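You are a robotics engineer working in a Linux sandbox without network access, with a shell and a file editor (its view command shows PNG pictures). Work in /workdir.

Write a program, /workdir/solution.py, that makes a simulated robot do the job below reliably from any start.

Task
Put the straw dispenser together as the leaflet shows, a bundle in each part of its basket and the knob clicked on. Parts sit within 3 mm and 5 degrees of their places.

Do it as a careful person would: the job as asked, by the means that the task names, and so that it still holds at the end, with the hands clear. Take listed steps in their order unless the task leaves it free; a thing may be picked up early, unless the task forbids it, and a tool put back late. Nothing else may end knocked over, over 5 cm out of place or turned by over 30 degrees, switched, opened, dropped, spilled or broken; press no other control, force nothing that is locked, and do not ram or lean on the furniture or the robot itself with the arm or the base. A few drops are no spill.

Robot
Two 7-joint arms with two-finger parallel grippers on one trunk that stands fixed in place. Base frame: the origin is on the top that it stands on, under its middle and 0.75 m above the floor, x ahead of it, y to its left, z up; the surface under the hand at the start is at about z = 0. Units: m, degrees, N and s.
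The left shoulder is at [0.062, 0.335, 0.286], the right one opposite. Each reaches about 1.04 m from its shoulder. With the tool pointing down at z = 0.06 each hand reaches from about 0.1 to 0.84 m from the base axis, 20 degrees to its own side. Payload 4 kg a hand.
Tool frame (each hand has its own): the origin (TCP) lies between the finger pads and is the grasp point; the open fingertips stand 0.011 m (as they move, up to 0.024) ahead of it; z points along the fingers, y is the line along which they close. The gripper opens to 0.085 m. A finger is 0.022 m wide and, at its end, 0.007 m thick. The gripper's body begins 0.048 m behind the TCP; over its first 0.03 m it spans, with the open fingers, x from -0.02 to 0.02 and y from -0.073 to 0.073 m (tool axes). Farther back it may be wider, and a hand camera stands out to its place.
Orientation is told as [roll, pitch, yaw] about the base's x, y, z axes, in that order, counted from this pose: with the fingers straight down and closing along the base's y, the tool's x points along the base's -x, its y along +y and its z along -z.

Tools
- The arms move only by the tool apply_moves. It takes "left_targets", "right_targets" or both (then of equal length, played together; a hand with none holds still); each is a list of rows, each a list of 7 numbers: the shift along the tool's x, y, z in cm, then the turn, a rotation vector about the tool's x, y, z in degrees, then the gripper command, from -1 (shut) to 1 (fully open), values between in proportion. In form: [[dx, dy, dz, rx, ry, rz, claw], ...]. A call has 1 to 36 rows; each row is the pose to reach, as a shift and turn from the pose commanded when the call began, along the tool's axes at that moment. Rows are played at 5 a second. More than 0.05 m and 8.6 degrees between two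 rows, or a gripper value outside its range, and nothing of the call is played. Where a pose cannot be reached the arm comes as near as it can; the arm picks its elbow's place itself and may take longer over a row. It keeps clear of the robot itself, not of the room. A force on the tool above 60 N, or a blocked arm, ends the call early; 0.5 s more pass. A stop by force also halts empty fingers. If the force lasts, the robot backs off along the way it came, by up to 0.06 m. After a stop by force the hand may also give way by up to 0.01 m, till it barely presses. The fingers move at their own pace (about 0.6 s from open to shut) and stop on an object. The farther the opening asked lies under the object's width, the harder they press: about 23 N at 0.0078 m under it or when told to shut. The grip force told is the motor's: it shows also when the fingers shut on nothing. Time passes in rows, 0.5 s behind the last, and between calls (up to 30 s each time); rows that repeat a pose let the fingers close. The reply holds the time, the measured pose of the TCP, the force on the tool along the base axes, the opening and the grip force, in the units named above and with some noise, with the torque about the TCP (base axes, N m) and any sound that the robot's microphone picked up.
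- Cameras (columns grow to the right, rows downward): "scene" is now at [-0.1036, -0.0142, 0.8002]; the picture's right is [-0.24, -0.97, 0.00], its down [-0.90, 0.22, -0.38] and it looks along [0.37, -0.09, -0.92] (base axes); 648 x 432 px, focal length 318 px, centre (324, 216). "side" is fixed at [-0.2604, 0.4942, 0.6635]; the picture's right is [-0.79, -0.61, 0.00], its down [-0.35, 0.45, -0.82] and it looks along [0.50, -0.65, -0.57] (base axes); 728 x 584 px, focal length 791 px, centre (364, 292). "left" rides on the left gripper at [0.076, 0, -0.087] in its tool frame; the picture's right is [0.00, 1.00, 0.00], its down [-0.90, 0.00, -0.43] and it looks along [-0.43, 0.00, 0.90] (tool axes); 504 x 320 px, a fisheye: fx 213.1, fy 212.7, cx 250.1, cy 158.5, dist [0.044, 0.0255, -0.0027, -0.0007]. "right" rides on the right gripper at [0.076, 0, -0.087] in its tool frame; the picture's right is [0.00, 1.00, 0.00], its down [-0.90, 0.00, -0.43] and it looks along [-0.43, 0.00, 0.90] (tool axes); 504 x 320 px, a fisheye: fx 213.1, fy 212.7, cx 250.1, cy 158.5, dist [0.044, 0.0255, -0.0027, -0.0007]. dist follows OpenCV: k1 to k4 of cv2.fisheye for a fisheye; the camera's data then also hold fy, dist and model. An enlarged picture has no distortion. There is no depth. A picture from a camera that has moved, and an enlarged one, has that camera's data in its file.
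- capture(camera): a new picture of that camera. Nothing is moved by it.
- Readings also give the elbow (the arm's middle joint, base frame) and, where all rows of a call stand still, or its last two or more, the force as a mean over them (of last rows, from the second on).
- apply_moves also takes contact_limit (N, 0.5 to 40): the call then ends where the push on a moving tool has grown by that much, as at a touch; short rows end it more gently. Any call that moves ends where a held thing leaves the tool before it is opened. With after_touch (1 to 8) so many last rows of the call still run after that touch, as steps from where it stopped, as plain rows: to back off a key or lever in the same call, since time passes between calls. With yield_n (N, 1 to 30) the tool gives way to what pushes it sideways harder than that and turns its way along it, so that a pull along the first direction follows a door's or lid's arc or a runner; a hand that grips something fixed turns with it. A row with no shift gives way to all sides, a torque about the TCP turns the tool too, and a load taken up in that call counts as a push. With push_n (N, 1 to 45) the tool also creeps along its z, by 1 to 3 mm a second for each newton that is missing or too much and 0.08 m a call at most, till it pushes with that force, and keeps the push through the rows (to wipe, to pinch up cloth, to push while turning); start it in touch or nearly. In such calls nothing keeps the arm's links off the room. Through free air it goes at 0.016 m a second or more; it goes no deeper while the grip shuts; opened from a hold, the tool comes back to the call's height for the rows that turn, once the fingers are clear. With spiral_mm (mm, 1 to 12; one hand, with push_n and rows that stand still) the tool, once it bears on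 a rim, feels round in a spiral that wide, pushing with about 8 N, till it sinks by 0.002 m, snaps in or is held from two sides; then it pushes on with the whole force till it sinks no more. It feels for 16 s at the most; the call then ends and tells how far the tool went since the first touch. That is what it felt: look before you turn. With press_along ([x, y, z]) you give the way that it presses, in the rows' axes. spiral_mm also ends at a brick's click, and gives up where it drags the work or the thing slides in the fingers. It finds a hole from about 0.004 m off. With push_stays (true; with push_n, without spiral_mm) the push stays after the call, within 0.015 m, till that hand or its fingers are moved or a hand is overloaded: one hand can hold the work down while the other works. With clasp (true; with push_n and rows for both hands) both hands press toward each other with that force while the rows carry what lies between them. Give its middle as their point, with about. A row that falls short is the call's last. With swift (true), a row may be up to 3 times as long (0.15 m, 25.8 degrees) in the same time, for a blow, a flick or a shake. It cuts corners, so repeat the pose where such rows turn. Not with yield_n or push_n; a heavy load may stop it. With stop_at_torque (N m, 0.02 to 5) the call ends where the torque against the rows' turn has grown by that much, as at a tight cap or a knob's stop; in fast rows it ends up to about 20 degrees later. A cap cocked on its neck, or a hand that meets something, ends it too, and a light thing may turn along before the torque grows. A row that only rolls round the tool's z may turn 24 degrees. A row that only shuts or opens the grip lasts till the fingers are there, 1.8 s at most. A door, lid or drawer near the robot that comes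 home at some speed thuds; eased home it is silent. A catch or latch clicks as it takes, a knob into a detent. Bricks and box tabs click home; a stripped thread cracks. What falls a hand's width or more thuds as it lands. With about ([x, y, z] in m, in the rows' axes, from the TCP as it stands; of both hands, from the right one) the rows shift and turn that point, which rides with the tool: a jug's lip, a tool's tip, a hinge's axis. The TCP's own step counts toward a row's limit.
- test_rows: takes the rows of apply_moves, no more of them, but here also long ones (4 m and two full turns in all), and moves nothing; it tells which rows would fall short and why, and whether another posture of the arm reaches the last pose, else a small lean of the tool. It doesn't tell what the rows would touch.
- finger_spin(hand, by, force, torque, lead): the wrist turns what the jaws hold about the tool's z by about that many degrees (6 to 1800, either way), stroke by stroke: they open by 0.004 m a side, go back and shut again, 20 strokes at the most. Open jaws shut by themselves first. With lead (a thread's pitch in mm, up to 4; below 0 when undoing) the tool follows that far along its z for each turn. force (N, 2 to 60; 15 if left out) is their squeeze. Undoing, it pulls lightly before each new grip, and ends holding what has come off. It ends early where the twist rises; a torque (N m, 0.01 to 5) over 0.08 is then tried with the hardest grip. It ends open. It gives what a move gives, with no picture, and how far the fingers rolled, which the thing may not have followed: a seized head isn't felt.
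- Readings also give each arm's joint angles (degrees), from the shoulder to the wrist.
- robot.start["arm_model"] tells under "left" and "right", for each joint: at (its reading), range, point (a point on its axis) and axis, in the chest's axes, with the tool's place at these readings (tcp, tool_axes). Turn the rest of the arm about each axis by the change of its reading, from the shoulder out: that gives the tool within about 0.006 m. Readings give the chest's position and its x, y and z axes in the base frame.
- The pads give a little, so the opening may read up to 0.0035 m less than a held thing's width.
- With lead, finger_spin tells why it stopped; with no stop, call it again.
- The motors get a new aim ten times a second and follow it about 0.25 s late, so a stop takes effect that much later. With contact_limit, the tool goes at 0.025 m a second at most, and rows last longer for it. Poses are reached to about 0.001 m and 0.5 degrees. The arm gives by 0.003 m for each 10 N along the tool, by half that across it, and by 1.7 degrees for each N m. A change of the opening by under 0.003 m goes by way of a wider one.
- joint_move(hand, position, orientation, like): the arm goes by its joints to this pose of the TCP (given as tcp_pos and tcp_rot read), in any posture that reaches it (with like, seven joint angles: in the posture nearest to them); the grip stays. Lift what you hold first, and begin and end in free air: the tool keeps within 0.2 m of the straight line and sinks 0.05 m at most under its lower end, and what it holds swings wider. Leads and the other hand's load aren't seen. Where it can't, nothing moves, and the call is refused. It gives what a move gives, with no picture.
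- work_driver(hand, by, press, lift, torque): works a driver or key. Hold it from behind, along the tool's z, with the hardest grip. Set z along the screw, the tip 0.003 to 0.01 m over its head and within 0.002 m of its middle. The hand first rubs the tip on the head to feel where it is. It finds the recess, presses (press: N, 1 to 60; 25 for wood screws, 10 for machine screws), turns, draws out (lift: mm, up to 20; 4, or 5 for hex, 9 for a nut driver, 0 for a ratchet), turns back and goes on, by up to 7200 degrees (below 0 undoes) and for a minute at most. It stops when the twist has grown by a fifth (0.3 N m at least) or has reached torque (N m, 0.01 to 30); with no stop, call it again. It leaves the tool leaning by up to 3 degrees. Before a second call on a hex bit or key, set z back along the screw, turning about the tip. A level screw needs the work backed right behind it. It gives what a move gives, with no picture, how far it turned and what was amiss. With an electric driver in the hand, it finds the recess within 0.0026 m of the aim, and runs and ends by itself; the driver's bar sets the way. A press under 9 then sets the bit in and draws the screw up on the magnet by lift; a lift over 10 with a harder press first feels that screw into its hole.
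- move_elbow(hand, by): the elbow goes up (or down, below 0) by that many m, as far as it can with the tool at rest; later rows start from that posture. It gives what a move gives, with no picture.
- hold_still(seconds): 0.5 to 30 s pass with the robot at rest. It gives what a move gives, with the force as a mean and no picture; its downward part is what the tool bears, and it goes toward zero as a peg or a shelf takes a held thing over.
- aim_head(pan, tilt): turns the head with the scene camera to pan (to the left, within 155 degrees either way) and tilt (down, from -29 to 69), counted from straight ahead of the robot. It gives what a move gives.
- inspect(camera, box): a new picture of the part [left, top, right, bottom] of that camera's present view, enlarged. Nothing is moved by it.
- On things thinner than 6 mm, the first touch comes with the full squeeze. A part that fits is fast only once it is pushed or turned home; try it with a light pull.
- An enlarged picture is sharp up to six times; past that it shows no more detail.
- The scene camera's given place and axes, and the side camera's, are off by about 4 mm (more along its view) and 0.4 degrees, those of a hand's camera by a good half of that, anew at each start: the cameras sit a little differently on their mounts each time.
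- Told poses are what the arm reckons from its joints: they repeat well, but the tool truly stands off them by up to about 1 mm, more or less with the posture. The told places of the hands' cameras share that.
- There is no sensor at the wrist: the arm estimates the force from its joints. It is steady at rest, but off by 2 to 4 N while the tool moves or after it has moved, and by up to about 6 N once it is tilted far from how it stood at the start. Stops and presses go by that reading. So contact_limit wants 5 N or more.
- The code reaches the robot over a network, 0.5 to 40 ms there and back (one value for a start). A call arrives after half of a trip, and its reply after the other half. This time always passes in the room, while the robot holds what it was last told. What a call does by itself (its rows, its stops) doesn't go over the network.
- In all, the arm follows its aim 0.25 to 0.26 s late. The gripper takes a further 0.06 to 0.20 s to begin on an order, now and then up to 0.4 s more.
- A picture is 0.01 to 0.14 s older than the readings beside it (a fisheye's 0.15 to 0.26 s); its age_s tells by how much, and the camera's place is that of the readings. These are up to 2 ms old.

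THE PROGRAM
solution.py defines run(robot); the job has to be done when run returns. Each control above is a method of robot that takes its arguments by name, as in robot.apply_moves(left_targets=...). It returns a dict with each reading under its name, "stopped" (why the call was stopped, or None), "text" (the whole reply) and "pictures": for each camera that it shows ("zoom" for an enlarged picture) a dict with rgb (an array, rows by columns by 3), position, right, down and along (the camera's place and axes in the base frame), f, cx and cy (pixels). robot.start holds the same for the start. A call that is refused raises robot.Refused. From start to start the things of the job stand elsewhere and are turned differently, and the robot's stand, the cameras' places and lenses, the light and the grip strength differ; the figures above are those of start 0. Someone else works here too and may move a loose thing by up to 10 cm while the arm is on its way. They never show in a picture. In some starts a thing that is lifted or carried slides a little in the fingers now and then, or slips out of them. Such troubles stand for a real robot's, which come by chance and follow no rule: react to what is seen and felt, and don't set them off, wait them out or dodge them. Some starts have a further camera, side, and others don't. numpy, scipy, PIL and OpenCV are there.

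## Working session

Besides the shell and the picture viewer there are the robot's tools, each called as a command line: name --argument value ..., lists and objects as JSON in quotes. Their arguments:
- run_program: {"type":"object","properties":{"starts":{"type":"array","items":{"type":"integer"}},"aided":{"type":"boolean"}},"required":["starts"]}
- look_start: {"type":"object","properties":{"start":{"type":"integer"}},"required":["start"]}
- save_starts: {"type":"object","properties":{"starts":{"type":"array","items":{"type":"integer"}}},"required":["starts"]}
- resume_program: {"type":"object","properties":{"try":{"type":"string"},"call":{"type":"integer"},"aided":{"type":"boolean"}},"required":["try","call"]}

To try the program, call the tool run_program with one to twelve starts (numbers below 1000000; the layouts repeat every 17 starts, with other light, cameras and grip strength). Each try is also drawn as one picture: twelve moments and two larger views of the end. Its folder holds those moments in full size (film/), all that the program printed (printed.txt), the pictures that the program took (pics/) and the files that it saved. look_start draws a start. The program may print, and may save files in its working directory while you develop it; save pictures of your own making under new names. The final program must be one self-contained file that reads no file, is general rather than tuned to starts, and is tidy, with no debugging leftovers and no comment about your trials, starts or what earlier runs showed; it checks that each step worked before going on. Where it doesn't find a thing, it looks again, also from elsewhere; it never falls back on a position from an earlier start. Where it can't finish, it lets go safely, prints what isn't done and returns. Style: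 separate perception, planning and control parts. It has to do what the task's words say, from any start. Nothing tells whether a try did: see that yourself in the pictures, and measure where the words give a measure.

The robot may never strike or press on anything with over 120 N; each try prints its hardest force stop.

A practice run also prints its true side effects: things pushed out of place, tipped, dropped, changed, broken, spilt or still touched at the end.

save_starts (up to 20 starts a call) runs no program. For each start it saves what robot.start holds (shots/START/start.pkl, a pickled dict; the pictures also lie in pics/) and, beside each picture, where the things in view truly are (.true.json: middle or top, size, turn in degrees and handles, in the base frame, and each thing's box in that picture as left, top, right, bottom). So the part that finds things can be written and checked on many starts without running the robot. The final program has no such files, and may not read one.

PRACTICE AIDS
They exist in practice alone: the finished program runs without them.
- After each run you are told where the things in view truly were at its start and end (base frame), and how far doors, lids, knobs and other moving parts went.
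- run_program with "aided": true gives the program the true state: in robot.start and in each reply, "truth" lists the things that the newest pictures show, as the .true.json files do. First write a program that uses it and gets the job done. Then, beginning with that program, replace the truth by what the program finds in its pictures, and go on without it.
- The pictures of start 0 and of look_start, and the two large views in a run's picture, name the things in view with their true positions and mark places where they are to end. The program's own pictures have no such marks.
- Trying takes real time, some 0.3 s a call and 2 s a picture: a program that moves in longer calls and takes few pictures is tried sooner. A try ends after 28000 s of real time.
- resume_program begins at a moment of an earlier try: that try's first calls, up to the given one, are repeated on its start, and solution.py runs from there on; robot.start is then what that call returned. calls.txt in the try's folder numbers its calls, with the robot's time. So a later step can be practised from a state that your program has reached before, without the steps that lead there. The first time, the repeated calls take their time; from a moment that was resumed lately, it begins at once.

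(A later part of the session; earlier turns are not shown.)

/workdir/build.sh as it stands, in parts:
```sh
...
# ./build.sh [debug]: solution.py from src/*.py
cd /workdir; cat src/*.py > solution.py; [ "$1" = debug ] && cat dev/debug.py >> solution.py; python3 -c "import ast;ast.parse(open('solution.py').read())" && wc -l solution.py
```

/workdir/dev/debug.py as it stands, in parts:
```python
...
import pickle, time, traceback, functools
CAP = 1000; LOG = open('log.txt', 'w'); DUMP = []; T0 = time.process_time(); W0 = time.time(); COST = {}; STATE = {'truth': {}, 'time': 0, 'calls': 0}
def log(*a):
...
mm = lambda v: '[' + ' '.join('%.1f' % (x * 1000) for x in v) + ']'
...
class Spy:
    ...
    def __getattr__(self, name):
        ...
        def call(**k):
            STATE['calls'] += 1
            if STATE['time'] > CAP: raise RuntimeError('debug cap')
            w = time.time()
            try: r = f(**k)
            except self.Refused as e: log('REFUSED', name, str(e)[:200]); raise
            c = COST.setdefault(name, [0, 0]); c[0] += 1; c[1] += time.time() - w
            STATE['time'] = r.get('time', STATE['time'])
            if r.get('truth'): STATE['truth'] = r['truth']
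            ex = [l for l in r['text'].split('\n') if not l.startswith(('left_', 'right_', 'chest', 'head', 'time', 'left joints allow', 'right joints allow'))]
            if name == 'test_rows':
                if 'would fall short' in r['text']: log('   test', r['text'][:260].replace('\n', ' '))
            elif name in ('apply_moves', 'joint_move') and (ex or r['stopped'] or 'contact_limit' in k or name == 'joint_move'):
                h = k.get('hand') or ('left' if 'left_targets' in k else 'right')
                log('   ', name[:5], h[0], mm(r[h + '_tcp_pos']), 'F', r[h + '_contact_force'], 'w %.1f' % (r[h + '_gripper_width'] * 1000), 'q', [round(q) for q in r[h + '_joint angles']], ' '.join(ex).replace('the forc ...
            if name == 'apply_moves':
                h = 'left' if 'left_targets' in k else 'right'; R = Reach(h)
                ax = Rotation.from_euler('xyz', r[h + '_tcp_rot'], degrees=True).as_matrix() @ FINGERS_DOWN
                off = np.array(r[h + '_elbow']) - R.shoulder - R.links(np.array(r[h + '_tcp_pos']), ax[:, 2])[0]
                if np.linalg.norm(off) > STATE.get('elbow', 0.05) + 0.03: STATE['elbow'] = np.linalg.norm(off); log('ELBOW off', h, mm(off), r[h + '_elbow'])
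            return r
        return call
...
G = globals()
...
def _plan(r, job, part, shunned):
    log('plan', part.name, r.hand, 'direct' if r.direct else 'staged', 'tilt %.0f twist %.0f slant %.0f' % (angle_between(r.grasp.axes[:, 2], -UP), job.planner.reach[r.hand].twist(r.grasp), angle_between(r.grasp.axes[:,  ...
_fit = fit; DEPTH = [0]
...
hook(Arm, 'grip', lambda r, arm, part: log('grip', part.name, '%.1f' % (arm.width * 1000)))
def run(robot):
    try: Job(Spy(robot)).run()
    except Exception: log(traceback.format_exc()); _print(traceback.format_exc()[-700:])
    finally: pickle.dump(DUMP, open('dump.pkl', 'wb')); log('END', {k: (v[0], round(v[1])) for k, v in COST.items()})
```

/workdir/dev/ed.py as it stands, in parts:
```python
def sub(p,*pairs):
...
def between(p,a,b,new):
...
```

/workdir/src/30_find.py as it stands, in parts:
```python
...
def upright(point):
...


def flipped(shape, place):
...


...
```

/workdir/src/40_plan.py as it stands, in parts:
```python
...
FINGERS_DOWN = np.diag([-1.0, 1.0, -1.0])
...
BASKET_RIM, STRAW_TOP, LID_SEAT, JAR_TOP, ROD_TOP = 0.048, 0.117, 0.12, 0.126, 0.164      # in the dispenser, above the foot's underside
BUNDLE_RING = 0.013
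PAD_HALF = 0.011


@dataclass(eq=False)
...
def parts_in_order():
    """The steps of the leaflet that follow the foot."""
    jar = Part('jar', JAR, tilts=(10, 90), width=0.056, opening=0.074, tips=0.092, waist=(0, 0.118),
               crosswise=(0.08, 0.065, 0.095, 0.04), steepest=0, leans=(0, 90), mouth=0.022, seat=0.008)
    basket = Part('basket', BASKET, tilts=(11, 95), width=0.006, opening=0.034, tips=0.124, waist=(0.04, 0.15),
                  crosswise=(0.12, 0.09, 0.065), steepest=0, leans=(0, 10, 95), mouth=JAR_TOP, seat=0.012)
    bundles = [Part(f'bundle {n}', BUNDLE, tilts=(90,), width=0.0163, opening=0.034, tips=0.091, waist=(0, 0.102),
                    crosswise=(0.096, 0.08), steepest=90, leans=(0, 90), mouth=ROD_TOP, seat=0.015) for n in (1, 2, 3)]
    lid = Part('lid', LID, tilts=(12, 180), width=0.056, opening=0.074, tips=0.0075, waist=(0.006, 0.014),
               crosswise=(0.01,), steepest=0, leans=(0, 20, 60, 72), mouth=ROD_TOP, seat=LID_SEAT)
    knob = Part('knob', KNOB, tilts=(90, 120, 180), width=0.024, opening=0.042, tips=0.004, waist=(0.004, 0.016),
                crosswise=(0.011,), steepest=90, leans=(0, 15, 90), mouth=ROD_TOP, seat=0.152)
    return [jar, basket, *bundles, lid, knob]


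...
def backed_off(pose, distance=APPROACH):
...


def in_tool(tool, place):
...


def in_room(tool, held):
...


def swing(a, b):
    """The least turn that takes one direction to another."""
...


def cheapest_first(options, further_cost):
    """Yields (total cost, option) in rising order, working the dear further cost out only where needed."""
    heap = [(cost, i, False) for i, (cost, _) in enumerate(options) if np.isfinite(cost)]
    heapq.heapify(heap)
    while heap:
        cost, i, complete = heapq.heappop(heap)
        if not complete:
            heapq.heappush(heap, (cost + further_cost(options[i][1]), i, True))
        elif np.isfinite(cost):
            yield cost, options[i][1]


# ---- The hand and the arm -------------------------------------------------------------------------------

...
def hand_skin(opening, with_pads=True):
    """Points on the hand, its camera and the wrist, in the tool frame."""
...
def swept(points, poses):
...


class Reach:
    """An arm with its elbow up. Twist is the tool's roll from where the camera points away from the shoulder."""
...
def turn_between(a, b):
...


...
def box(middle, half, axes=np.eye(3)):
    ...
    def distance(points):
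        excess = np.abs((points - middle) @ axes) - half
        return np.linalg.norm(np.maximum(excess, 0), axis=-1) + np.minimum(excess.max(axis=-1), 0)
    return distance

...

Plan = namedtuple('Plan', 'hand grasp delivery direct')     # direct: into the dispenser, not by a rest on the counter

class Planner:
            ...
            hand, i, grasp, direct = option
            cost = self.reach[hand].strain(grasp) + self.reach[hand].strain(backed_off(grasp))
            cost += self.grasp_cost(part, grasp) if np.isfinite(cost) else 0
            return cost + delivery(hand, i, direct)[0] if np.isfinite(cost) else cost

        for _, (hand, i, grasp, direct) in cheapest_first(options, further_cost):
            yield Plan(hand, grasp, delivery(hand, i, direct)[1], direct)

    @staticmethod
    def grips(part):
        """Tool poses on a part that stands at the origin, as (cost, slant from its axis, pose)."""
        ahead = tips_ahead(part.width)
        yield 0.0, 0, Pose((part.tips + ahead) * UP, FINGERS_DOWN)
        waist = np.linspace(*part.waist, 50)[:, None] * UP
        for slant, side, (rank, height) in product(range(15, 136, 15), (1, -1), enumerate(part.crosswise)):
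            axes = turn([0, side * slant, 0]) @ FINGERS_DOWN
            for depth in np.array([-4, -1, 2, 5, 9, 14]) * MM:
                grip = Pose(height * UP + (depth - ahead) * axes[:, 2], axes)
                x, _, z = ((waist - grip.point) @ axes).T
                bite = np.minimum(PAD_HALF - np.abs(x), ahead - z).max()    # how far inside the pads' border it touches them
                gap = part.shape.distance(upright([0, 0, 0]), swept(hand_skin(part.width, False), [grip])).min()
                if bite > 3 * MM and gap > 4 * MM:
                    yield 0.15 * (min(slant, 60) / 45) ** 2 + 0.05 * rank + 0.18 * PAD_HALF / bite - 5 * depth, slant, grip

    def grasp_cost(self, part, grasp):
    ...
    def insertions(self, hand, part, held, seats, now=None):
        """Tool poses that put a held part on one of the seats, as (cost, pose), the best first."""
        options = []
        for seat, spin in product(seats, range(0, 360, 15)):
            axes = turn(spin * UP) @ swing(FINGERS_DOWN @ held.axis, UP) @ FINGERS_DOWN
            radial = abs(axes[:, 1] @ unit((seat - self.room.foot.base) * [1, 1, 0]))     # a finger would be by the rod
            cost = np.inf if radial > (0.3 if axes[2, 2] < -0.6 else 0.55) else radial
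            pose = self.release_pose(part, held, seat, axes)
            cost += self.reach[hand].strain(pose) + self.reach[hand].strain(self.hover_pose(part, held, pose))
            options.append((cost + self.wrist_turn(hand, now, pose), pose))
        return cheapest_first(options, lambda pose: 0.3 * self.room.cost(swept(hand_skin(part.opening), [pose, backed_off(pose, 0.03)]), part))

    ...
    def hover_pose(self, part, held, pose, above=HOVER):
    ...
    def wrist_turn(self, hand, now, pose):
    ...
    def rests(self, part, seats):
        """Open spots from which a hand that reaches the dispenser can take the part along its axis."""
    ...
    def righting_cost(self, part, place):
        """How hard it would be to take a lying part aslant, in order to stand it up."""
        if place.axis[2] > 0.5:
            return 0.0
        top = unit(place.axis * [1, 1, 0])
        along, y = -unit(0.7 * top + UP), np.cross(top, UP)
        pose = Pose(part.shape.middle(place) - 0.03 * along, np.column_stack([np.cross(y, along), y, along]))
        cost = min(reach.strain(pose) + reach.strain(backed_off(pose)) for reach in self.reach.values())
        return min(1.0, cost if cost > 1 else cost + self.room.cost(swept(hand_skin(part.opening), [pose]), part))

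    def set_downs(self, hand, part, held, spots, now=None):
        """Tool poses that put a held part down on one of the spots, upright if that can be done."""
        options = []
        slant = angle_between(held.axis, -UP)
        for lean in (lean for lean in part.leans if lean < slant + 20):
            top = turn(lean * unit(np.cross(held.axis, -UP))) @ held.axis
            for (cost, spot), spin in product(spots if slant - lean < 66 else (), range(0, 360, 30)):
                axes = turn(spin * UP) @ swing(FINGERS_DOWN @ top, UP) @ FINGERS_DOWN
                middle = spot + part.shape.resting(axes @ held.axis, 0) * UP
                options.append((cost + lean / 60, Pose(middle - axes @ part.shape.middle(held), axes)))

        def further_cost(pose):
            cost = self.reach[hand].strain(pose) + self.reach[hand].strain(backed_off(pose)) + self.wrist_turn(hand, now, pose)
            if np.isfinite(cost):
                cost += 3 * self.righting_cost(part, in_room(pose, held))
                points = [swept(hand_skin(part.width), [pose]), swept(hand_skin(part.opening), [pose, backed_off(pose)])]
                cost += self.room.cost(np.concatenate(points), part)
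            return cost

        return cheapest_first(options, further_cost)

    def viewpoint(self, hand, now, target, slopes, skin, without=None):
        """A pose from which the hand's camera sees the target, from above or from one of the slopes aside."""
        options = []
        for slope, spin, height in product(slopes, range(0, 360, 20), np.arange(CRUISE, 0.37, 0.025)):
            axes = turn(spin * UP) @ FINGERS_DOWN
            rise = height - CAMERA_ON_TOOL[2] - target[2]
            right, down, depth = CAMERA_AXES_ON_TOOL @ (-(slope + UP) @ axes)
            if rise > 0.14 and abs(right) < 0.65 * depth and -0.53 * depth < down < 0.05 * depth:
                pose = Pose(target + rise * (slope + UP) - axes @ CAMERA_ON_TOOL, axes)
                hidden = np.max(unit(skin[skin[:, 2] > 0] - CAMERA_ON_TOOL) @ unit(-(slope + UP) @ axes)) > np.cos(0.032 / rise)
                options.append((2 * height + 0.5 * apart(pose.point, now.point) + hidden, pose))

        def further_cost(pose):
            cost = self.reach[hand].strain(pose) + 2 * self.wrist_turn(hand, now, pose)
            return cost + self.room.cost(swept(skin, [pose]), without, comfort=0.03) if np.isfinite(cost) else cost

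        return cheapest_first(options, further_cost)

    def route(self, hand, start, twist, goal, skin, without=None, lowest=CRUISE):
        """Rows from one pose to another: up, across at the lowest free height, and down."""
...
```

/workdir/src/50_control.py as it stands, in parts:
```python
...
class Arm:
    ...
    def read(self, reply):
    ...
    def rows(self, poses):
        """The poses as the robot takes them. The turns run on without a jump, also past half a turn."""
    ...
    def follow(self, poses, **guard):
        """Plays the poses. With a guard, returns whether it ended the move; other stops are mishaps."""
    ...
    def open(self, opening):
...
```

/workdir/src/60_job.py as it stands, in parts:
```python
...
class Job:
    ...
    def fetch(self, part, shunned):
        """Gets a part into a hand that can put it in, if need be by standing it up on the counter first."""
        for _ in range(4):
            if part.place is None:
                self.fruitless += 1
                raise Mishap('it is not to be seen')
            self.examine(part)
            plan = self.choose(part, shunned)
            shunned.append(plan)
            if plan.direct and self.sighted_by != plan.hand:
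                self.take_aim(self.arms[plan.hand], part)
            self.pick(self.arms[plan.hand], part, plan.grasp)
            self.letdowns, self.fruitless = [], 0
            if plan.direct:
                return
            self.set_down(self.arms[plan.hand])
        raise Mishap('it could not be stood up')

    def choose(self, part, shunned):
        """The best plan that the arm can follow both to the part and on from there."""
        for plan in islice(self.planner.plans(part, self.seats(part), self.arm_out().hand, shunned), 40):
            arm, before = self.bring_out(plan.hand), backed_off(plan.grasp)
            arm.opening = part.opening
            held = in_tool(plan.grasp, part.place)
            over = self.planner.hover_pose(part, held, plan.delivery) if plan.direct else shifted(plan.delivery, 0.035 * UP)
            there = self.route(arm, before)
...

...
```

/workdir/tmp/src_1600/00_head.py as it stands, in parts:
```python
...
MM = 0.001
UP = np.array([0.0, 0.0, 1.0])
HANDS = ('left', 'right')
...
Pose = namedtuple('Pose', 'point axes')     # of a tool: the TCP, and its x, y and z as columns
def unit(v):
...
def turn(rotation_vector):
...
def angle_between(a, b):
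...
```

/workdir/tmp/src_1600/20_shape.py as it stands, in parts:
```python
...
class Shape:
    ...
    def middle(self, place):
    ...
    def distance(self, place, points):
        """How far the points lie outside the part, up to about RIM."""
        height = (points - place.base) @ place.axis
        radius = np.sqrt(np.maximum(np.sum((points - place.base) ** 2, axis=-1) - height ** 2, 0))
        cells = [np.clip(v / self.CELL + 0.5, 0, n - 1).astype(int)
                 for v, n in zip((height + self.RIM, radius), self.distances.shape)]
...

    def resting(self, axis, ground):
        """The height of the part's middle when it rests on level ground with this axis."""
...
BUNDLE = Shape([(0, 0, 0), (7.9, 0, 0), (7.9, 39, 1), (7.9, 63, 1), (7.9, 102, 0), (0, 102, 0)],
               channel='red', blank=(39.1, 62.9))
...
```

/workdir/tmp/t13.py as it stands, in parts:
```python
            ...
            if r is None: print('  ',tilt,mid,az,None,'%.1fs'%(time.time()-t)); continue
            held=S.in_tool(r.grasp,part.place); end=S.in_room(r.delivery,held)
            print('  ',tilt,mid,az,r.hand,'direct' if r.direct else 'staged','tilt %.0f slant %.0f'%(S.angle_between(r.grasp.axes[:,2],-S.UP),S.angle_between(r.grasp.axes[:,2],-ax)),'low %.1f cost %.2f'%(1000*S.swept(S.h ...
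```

```bash
cd /workdir && cat > tmp/e.py <<'E'
exec(open('/workdir/dev/ed.py').read())
P='src/40_plan.py'
between(P,'def cheapest_first','# ---- The hand and the arm','''def cheapest_first(options, *further_costs):
    """Yields (total cost, option) in rising order, working the dear further costs out only where needed."""
    heap = [(cost, i, 0) for i, (cost, _) in enumerate(options) if np.isfinite(cost)]
    heapq.heapify(heap)
    while heap and np.isfinite(heap[0][0]):
        cost, i, done = heapq.heappop(heap)
        if done < len(further_costs):
            heapq.heappush(heap, (cost + further_costs[done](options[i][1]), i, done + 1))
        else:
            yield cost, options[i][1]


''')
between(P,"Plan = namedtuple","    @staticmethod\n    def grips",'''# A direct plan delivers into the dispenser, any other onto the counter, for a better grip from there.
Plan = namedtuple('Plan', 'hand place grip grasp direct delivery')


class Planner:
    def __init__(self, room):
        self.room = room
        self.reach = {hand: Reach(hand) for hand in HANDS}

    def plans(self, part, seats, hand_out, shunned):
        """Ways to take a part up and deliver it, the best first."""
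        grips = list(self.grips(part))
        spots = lru_cache(maxsize=None)(lambda: self.rests(part, seats))
        options = []
        for place in [part.place, flipped(BUNDLE, part.place)] if part.shape is BUNDLE else [part.place]:
            across = np.cross(UP, place.axis)
            y = unit(across) if np.linalg.norm(across) > 0.02 else np.array([0.0, 1.0, 0.0])
            frames = np.column_stack([np.cross(y, place.axis), y, place.axis]) @ turn(np.arange(0, 360, 15)[:, None] * UP)
            for (i, (cost, slant, grip)), axes in product(enumerate(grips), frames):
                grasp = Pose(place.base + axes @ grip.point, axes @ grip.axes)
                tilt = angle_between(grasp.axes[:, 2], -UP)
                if tilt < STEEPEST_HAND:
                    cost += 0.15 * (tilt / 45) ** 2 + (abs(grasp.axes[2, 1]) if slant else 0)
                    for hand, direct in product(HANDS, (True, False) if slant <= part.steepest else (False,)):
                        tried = sum(other.hand == hand and turn_between(other.grasp, grasp) < 25 for other in shunned)
                        options.append((cost + 0.1 * (hand != hand_out) + 0.7 * (not direct) + 0.4 * tried,
                                        Plan(hand, place, i, grasp, direct, None)))

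        @lru_cache(maxsize=None)
        def delivery(hand, i, direct):
            held = in_tool(grips[i][2], upright([0, 0, 0]))
            ways = self.insertions(hand, part, held, seats) if direct else self.set_downs(hand, part, held, spots())
            return next(ways, (np.inf, None))

        for _, plan in cheapest_first(options, lambda plan: self.strain(plan.hand, plan.grasp),
                                      lambda plan: self.grasp_cost(part, plan.grasp),
                                      lambda plan: delivery(plan.hand, plan.grip, plan.direct)[0]):
            yield plan._replace(delivery=delivery(plan.hand, plan.grip, plan.direct)[1])

    def strain(self, hand, pose):
        return self.reach[hand].strain(pose) + self.reach[hand].strain(backed_off(pose))

''')
sub(P,("product(range(15, 136, 15), (1, -1)","product(range(15, 180, 15), (1, -1)"),
("PAD_HALF = 0.011\n","PAD_HALF = 0.011\nSTEEPEST_HAND = 66   # the greatest tilt of a hand near the counter\n"),
("crosswise=(0.096, 0.08)","crosswise=(0.096, 0.08, 0.05)"),
("leans=(0, 20, 60, 72)","leans=(0, 20, 60, 72, 170)"),("leans=(0, 15, 90)","leans=(0, 15, 90, 170)"),
("""            cost += self.reach[hand].strain(pose) + self.reach[hand].strain(self.hover_pose(part, held, pose))
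""","""            if part.shape is BUNDLE:    # it should be between the dividers when it is let go
                cost += 40 * max(in_room(pose, held).base[2] - self.room.foot.base[2] - BASKET_RIM + 3 * MM, 0)
            cost += self.reach[hand].strain(pose) + self.reach[hand].strain(self.hover_pose(part, held, pose))
"""),
("        cost = min(reach.strain(pose) + reach.strain(backed_off(pose)) for reach in self.reach.values())","        cost = min(self.strain(hand, pose) for hand in HANDS)"))
between(P,'''        for lean in (lean for lean in part.leans''','    def viewpoint','''        for lean in (lean for lean in part.leans if -20 < slant - lean < STEEPEST_HAND):
            top = turn(lean * unit(np.cross(held.axis, -UP))) @ held.axis
            axes = swing(FINGERS_DOWN @ top, UP) @ FINGERS_DOWN
            point = part.shape.resting(axes @ held.axis, 0) * UP - axes @ part.shape.middle(held)
            if point[2] + (hand_skin(part.width) @ axes[2]).min() > MM:
                spins = turn(np.arange(0, 360, 30)[:, None] * UP)
                options += [(cost + lean / 60, Pose(spot + spin @ point, spin @ axes)) for (cost, spot), spin in product(spots, spins)]

        def crowding(pose):
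            points = [swept(hand_skin(part.width), [pose]), swept(hand_skin(part.opening), [pose, backed_off(pose)])]
            return self.room.cost(np.concatenate(points), part)

        return cheapest_first(options, lambda pose: self.strain(hand, pose) + self.wrist_turn(hand, now, pose), crowding,
                              lambda pose: 3 * self.righting_cost(part, in_room(pose, held)))

''')
sub('src/60_job.py',("            held = in_tool(plan.grasp, part.place)\n","            held = in_tool(plan.grasp, plan.place)\n"),
("""            shunned.append(plan)
""","""            shunned.append(plan)
            part.place = plan.place
"""))
sub('dev/debug.py',("angle_between(r.grasp.axes[:, 2], -part.place.axis)","angle_between(r.grasp.axes[:, 2], -r.place.axis)"))
E
python3 tmp/e.py; sed -i 's/held=S.in_tool(r.grasp,part.place)/ax=r.place.axis; held=S.in_tool(r.grasp,r.place)/' tmp/t13.py; python3 -m cProfile -s cumtime tmp/t13.py > tmp/o.txt; head -62 tmp/o.txt | cut -c1-170
```

```text
jar 301 grips
   90 [0.22, -0.08] 0 left staged tilt 45 slant 45 low 10.3 cost 0.00 | tilt 45 camz 0.7 lean 0 [ 240. -210.    0.] 11.1s
   90 [0.22, -0.08] 180 left staged tilt 33 slant 60 low 6.1 cost 0.00 | tilt 60 camz -0.9 lean 0 [ 240. -210.    0.] 12.5s
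   90 [0.44, -0.1] 260 left staged tilt 21 slant 75 low 11.5 cost 0.28 | tilt 15 camz -0.3 lean 90 [ 299. -210.   28.] 25.5s
basket 216 grips
   90 [0.22, -0.08] 0 left staged tilt 45 slant 45 low 6.8 cost 0.28 | tilt 35 camz 0.6 lean 10 [ 247. -199.    4.] 25.6s
   90 [0.22, -0.08] 180 left staged tilt 15 slant 75 low 8.1 cost 0.00 | tilt 65 camz -0.9 lean 10 [ 227. -150.    4.] 12.7s
   90 [0.44, -0.1] 260 left staged tilt 15 slant 75 low 16.8 cost 0.39 | tilt 65 camz -0.9 lean 10 [ 247. -139.    4.] 22.8s
   100 [0.22, -0.08] 0 right staged tilt 40 slant 60 low 5.1 cost 0.00 | tilt 60 camz 0.9 lean 0 [120. 210.   0.] 18.3s
   100 [0.22, -0.08] 180 left staged tilt 25 slant 75 low 6.3 cost 0.00 | tilt 65 camz -0.9 lean 10 [ 247. -139.    4.] 10.1s
   100 [0.44, -0.1] 260 left staged tilt 10 slant 90 low 7.9 cost 0.59 | tilt 5 camz -0.1 lean 95 [ 316. -210.   28.] 14.5s
bundle 3 303 grips
   90 [0.22, -0.08] 0 left direct tilt 15 slant 75 low 3.1 cost 0.14 | tilt 75 camz -1.0 lean 0 [ 348. -184.   44.] 14.4s
   90 [0.22, -0.08] 180 left direct tilt 15 slant 75 low 3.1 cost 0.14 | tilt 75 camz -1.0 lean 0 [ 348. -184.   44.] 15.3s
   90 [0.44, -0.1] 260 left staged tilt 0 slant 90 low 2.9 cost 1.06 | tilt 0 camz 0.0 lean 90 [314. -65.   8.] 44.3s
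lid 87 grips
   168 [0.22, -0.08] 0 right staged tilt 48 slant 120 low 1.6 cost 0.46 | tilt 60 camz 0.9 lean 60 [188. 295.  21.] 6.7s
   168 [0.22, -0.08] 180 left staged tilt 5 slant 165 low 5.5 cost 0.00 | tilt 5 camz -0.1 lean 170 [ 242. -210.   22.] 7.7s
   168 [0.44, -0.1] 260 left staged tilt 11 slant 165 low 4.7 cost 0.60 | tilt 5 camz 0.1 lean 170 [ 240. -212.   22.] 5.8s
   180 [0.22, -0.08] 180 left staged tilt 15 slant 165 low 4.0 cost 0.04 | tilt 5 camz -0.1 lean 170 [ 242. -210.   22.] 6.8s
   180 [0.44, -0.1] 260 left staged tilt 15 slant 165 low 6.9 cost 0.28 | tilt 5 camz 0.1 lean 170 [ 240. -212.   22.] 7.5s
knob 97 grips
   90 [0.22, -0.08] 0 left direct tilt 0 slant 90 low 3.0 cost 0.16 | tilt 90 camz -1.0 lean 0 [ 361. -186.  152.] 0.6s
   90 [0.22, -0.08] 180 left direct tilt 0 slant 90 low 3.0 cost 0.16 | tilt 90 camz -1.0 lean 0 [ 361. -186.  152.] 0.4s
   90 [0.44, -0.1] 260 left direct tilt 15 slant 75 low 7.2 cost 0.95 | tilt 75 camz -1.0 lean 0 [ 361. -186.  152.] 5.4s
   120 [0.22, -0.08] 0 left staged tilt 15 slant 105 low 5.6 cost 0.00 | tilt 15 camz 0.3 lean 90 [320. -66.  12.] 14.4s
   120 [0.22, -0.08] 180 left staged tilt 0 slant 120 low 11.3 cost 0.00 | tilt 30 camz -0.5 lean 90 [340. -54.  12.] 14.3s
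   120 [0.44, -0.1] 260 right staged tilt 19 slant 135 low 7.4 cost 0.53 | tilt 45 camz -0.7 lean 90 [280. -84.  12.] 8.4s
   180 [0.22, -0.08] 180 left staged tilt 15 slant 165 low 6.9 cost 0.00 | tilt 5 camz -0.1 lean 170 [ 242. -210.   23.] 8.2s
   180 [0.44, -0.1] 260 left staged tilt 15 slant 165 low 6.9 cost 0.18 | tilt 5 camz 0.1 lean 170 [ 240. -212.   23.] 9.7s
         164136088 function calls (164092797 primitive calls) in 325.171 seconds

   Ordered by: cumulative time

   ncalls  tottime  percall  cumtime  percall filename:lineno(function)
    539/1    0.005    0.000  325.520  325.520 {built-in method builtins.exec}
        1    0.030    0.030  325.520  325.520 t13.py:1(<module>)
       50    0.591    0.012  322.699    6.454 S:999(plans)
 1469/106    0.012    0.000  322.689    3.044 {built-in method builtins.next}
  2570/50    1.129    0.000  320.499    6.410 S:790(cheapest_first)
    47616    1.088    0.000  209.400    0.004 S:965(cost)
    25146    0.694    0.000  165.782    0.007 S:1048(grasp_cost)
    25121    0.048    0.000  165.647    0.007 S:1025(<lambda>)
   438948   28.354    0.000  133.211    0.000 S:907(distance)
     2540    0.172    0.000  133.136    0.052 S:1026(<lambda>)
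     1322    0.011    0.000  132.962    0.101 S:1018(delivery)
  4696204  129.518    0.000  129.518    0.000 {method 'reduce' of 'numpy.ufunc' objects}
   441024    3.289    0.000   80.002    0.000 S:866(strain)
   215734    0.345    0.000   79.293    0.000 S:1029(strain)
   447448    0.202    0.000   71.687    0.000 {method 'max' of 'numpy.ndarray' objects}
   447448    0.120    0.000   71.486    0.000 _methods.py:41(_amax)
   319137   36.860    0.000   68.499    0.000 S:293(distance)
    14998    0.133    0.000   58.729    0.004 S:1116(crowding)
   441024    1.758    0.000   56.414    0.000 S:856(twist)
   153669    0.104    0.000   55.311    0.000 S:1120(<lambda>)
   445348    2.994    0.000   55.183    0.000 S:852(pose)
  4652195   14.190    0.000   49.154    0.000 _linalg.py:2623(norm)
   954745   10.467    0.000   34.259    0.000 numeric.py:1556(cross)
   337982    0.405    0.000   26.925    0.000 fromnumeric.py:2338(sum)
   339385    0.469    0.000   26.473    0.000 fromnumeric.py:69(_wrapreduction)
   886372    7.356    0.000   24.846    0.000 S:845(links)
  2883091    5.938    0.000   21.936    0.000 numeric.py:1482(moveaxis)
```

```bash
cd /workdir && cat > tmp/e.py <<'E'
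exec(open('/workdir/dev/ed.py').read())
P='src/40_plan.py'
sub(P,("""        excess = np.abs((points - middle) @ axes) - half
        return np.linalg.norm(np.maximum(excess, 0), axis=-1) + np.minimum(excess.max(axis=-1), 0)
""","""        x, y, z = (np.abs(points @ axis - np.dot(middle, axis)) - reach for axis, reach in zip(axes.T, half))
        outside = np.sqrt(np.maximum(x, 0) ** 2 + np.maximum(y, 0) ** 2 + np.maximum(z, 0) ** 2)
        return outside + np.minimum(np.maximum(np.maximum(x, y), z), 0)
"""),
("options += [(cost + lean / 60, Pose(spot + spin @ point, spin @ axes)) for (cost, spot), spin in product(spots, spins)]",
"""options += [(cost + haste * (lean / 100 + (lean / 90) ** 2), Pose(spot + spin @ point, spin @ axes))
                            for (cost, spot), spin in product(spots, spins)]"""),
("def set_downs(self, hand, part, held, spots, now=None):","def set_downs(self, hand, part, held, spots, now=None, haste=1):"),
("upright if that can be done.\"\"\"","the more upright the more haste there is.\"\"\""),
("""            ways = self.insertions(hand, part, held, seats) if direct else self.set_downs(hand, part, held, spots())
            return next(ways, (np.inf, None))
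""","""            haste = 1 + sum(not plan.direct for plan in shunned)
            ways = self.insertions(hand, part, held, seats) if direct else self.set_downs(hand, part, held, spots(), haste=haste)
            return next(ways, (np.inf, None))
"""))
sub('src/20_shape.py',("""        height = (points - place.base) @ place.axis
        radius = np.sqrt(np.maximum(np.sum((points - place.base) ** 2, axis=-1) - height ** 2, 0))
""","""        offsets = points - place.base
        height = offsets @ place.axis
        radius = np.sqrt(np.maximum(np.einsum('...i,...i', offsets, offsets) - height ** 2, 0))
"""))
# debug: fault injection and more logging
sub('dev/debug.py',("CAP = 1000;","CAP = 1000; DROP = 0;"),
("""            w = time.time()
""","""            w = time.time()
            if name == 'apply_moves' and STATE.pop('drop', None):
                key = [n for n in k if n.endswith('_targets')][0]; rows = k[key][:1 + int(RNG.uniform() * len(k[key]))]
                r = f(**{key: rows + [rows[-1][:6] + [min(2 * (STATE['w'] + 0.006) / 0.085 - 1, 1)]] * 3}); log('INJECTED drop at', mm(r[key[:-8] + '_tcp_pos']))
                k = {key: [[0, 0, 0, 0, 0, 0, -1]] * 4}
"""),
("""                if np.linalg.norm(off) > STATE.get('elbow', 0.05) + 0.03: STATE['elbow'] = np.linalg.norm(off); log('ELBOW off', h, mm(off), r[h + '_elbow'])
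""","""                if off[2] < -0.07: log('ELBOW off', h, mm(off), r[h + '_elbow'])
                if np.linalg.norm(r[h + '_contact_force']) > 9: log('FORCE', h, r[h + '_contact_force'], mm(r[h + '_tcp_pos']))
            if name == 'move_elbow': log('    elbow by %.2f' % k['by'], r[k['hand'] + '_elbow'], [round(q) for q in r[k['hand'] + '_joint angles']], ' '.join(ex)[:100])
"""),
("""def run(robot):
""","""_cruise = Arm.cruise; DROPPED = set()
def cruise(arm, route):
    if DROP and arm.part is not None and arm.part.name not in DROPPED and arm.part.name[:6] + arm.part.name[7:] not in ('bundle1', 'bundle3')[int(RNG.integers(2)):]:
        DROPPED.add(arm.part.name); cut = int(RNG.uniform(0, 0.95) * len(route))
        if cut > 1: _cruise(arm, route[:cut])
        STATE['drop'] = True; STATE['w'] = arm.part.width; arm.follow(route[cut:cut + 2])
    return _cruise(arm, route)
Arm.cruise = cruise
def run(robot):
    G['RNG'] = np.random.default_rng(int(np.asarray(robot.start['pictures']['scene']['rgb']).sum()))
"""))
E
python3 tmp/e.py; python3 tmp/t13.py | cut -c1-170; cat build.sh
```

```text
jar 301 grips
   90 [0.22, -0.08] 0 left staged tilt 45 slant 45 low 10.3 cost 0.00 | tilt 45 camz 0.7 lean 0 [ 240. -210.    0.] 5.3s
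   90 [0.22, -0.08] 180 left staged tilt 33 slant 60 low 6.1 cost 0.00 | tilt 60 camz -0.9 lean 0 [ 240. -210.    0.] 6.2s
   90 [0.44, -0.1] 260 left staged tilt 33 slant 60 low 12.0 cost 1.18 | tilt 60 camz 0.9 lean 0 [ 240. -210.    0.] 11.3s
basket 216 grips
   90 [0.22, -0.08] 0 left staged tilt 45 slant 45 low 6.8 cost 0.28 | tilt 35 camz 0.6 lean 10 [ 247. -199.    4.] 11.2s
   90 [0.22, -0.08] 180 left staged tilt 15 slant 75 low 8.1 cost 0.00 | tilt 65 camz -0.9 lean 10 [ 227. -150.    4.] 5.5s
   90 [0.44, -0.1] 260 left staged tilt 15 slant 75 low 16.8 cost 0.39 | tilt 65 camz -0.9 lean 10 [ 247. -139.    4.] 11.0s
   100 [0.22, -0.08] 0 left staged tilt 29 slant 75 low 7.6 cost 0.00 | tilt 65 camz -0.9 lean 10 [ 247. -139.    4.] 9.5s
   100 [0.22, -0.08] 180 left staged tilt 25 slant 75 low 6.3 cost 0.00 | tilt 65 camz -0.9 lean 10 [ 247. -139.    4.] 4.4s
   100 [0.44, -0.1] 260 left staged tilt 10 slant 90 low 7.9 cost 0.59 | tilt 5 camz -0.1 lean 95 [ 316. -210.   28.] 7.0s
bundle 3 303 grips
   90 [0.22, -0.08] 0 left direct tilt 15 slant 75 low 3.1 cost 0.14 | tilt 75 camz -1.0 lean 0 [ 348. -184.   44.] 5.9s
   90 [0.22, -0.08] 180 left direct tilt 15 slant 75 low 3.1 cost 0.14 | tilt 75 camz -1.0 lean 0 [ 348. -184.   44.] 6.1s
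   90 [0.44, -0.1] 260 left staged tilt 0 slant 90 low 2.9 cost 1.06 | tilt 0 camz 0.0 lean 90 [314. -65.   8.] 17.3s
lid 87 grips
   168 [0.22, -0.08] 0 right staged tilt 48 slant 120 low 1.6 cost 0.46 | tilt 60 camz 0.9 lean 60 [188. 295.  21.] 2.8s
   168 [0.22, -0.08] 180 right staged tilt 48 slant 120 low 3.5 cost 1.23 | tilt 60 camz 0.9 lean 60 [188. 295.  21.] 3.2s
   168 [0.44, -0.1] 260 left staged tilt 11 slant 165 low 4.7 cost 0.60 | tilt 5 camz 0.1 lean 170 [ 240. -212.   22.] 2.2s
   180 [0.22, -0.08] 180 left staged tilt 15 slant 165 low 4.0 cost 0.04 | tilt 5 camz -0.1 lean 170 [ 242. -210.   22.] 2.7s
   180 [0.44, -0.1] 260 left staged tilt 15 slant 165 low 6.9 cost 0.28 | tilt 5 camz 0.1 lean 170 [ 240. -212.   22.] 3.0s
knob 97 grips
   90 [0.22, -0.08] 0 left direct tilt 0 slant 90 low 3.0 cost 0.16 | tilt 90 camz -1.0 lean 0 [ 361. -186.  152.] 0.2s
   90 [0.22, -0.08] 180 left direct tilt 0 slant 90 low 3.0 cost 0.16 | tilt 90 camz -1.0 lean 0 [ 361. -186.  152.] 0.2s
   90 [0.44, -0.1] 260 left direct tilt 15 slant 75 low 7.2 cost 0.95 | tilt 75 camz -1.0 lean 0 [ 361. -186.  152.] 2.0s
   120 [0.22, -0.08] 0 left staged tilt 15 slant 105 low 5.6 cost 0.00 | tilt 15 camz 0.3 lean 90 [320. -66.  12.] 5.5s
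   120 [0.22, -0.08] 180 left staged tilt 0 slant 120 low 11.3 cost 0.00 | tilt 30 camz -0.5 lean 90 [320. -66.  12.] 5.7s
   120 [0.44, -0.1] 260 right staged tilt 19 slant 135 low 7.4 cost 0.53 | tilt 45 camz -0.7 lean 90 [280. -84.  12.] 3.1s
   180 [0.22, -0.08] 180 left staged tilt 15 slant 165 low 6.9 cost 0.00 | tilt 5 camz -0.1 lean 170 [ 242. -210.   23.] 3.3s
   180 [0.44, -0.1] 260 left staged tilt 15 slant 165 low 6.9 cost 0.18 | tilt 5 camz 0.1 lean 170 [ 240. -212.   23.] 4.0s
#!/bin/sh
# ./build.sh [debug]: solution.py from src/*.py
cd /workdir; cat src/*.py > solution.py; [ "$1" = debug ] && cat dev/debug.py >> solution.py; python3 -c "import ast;ast.parse(open('solution.py').read())" && wc -l solution.py
```

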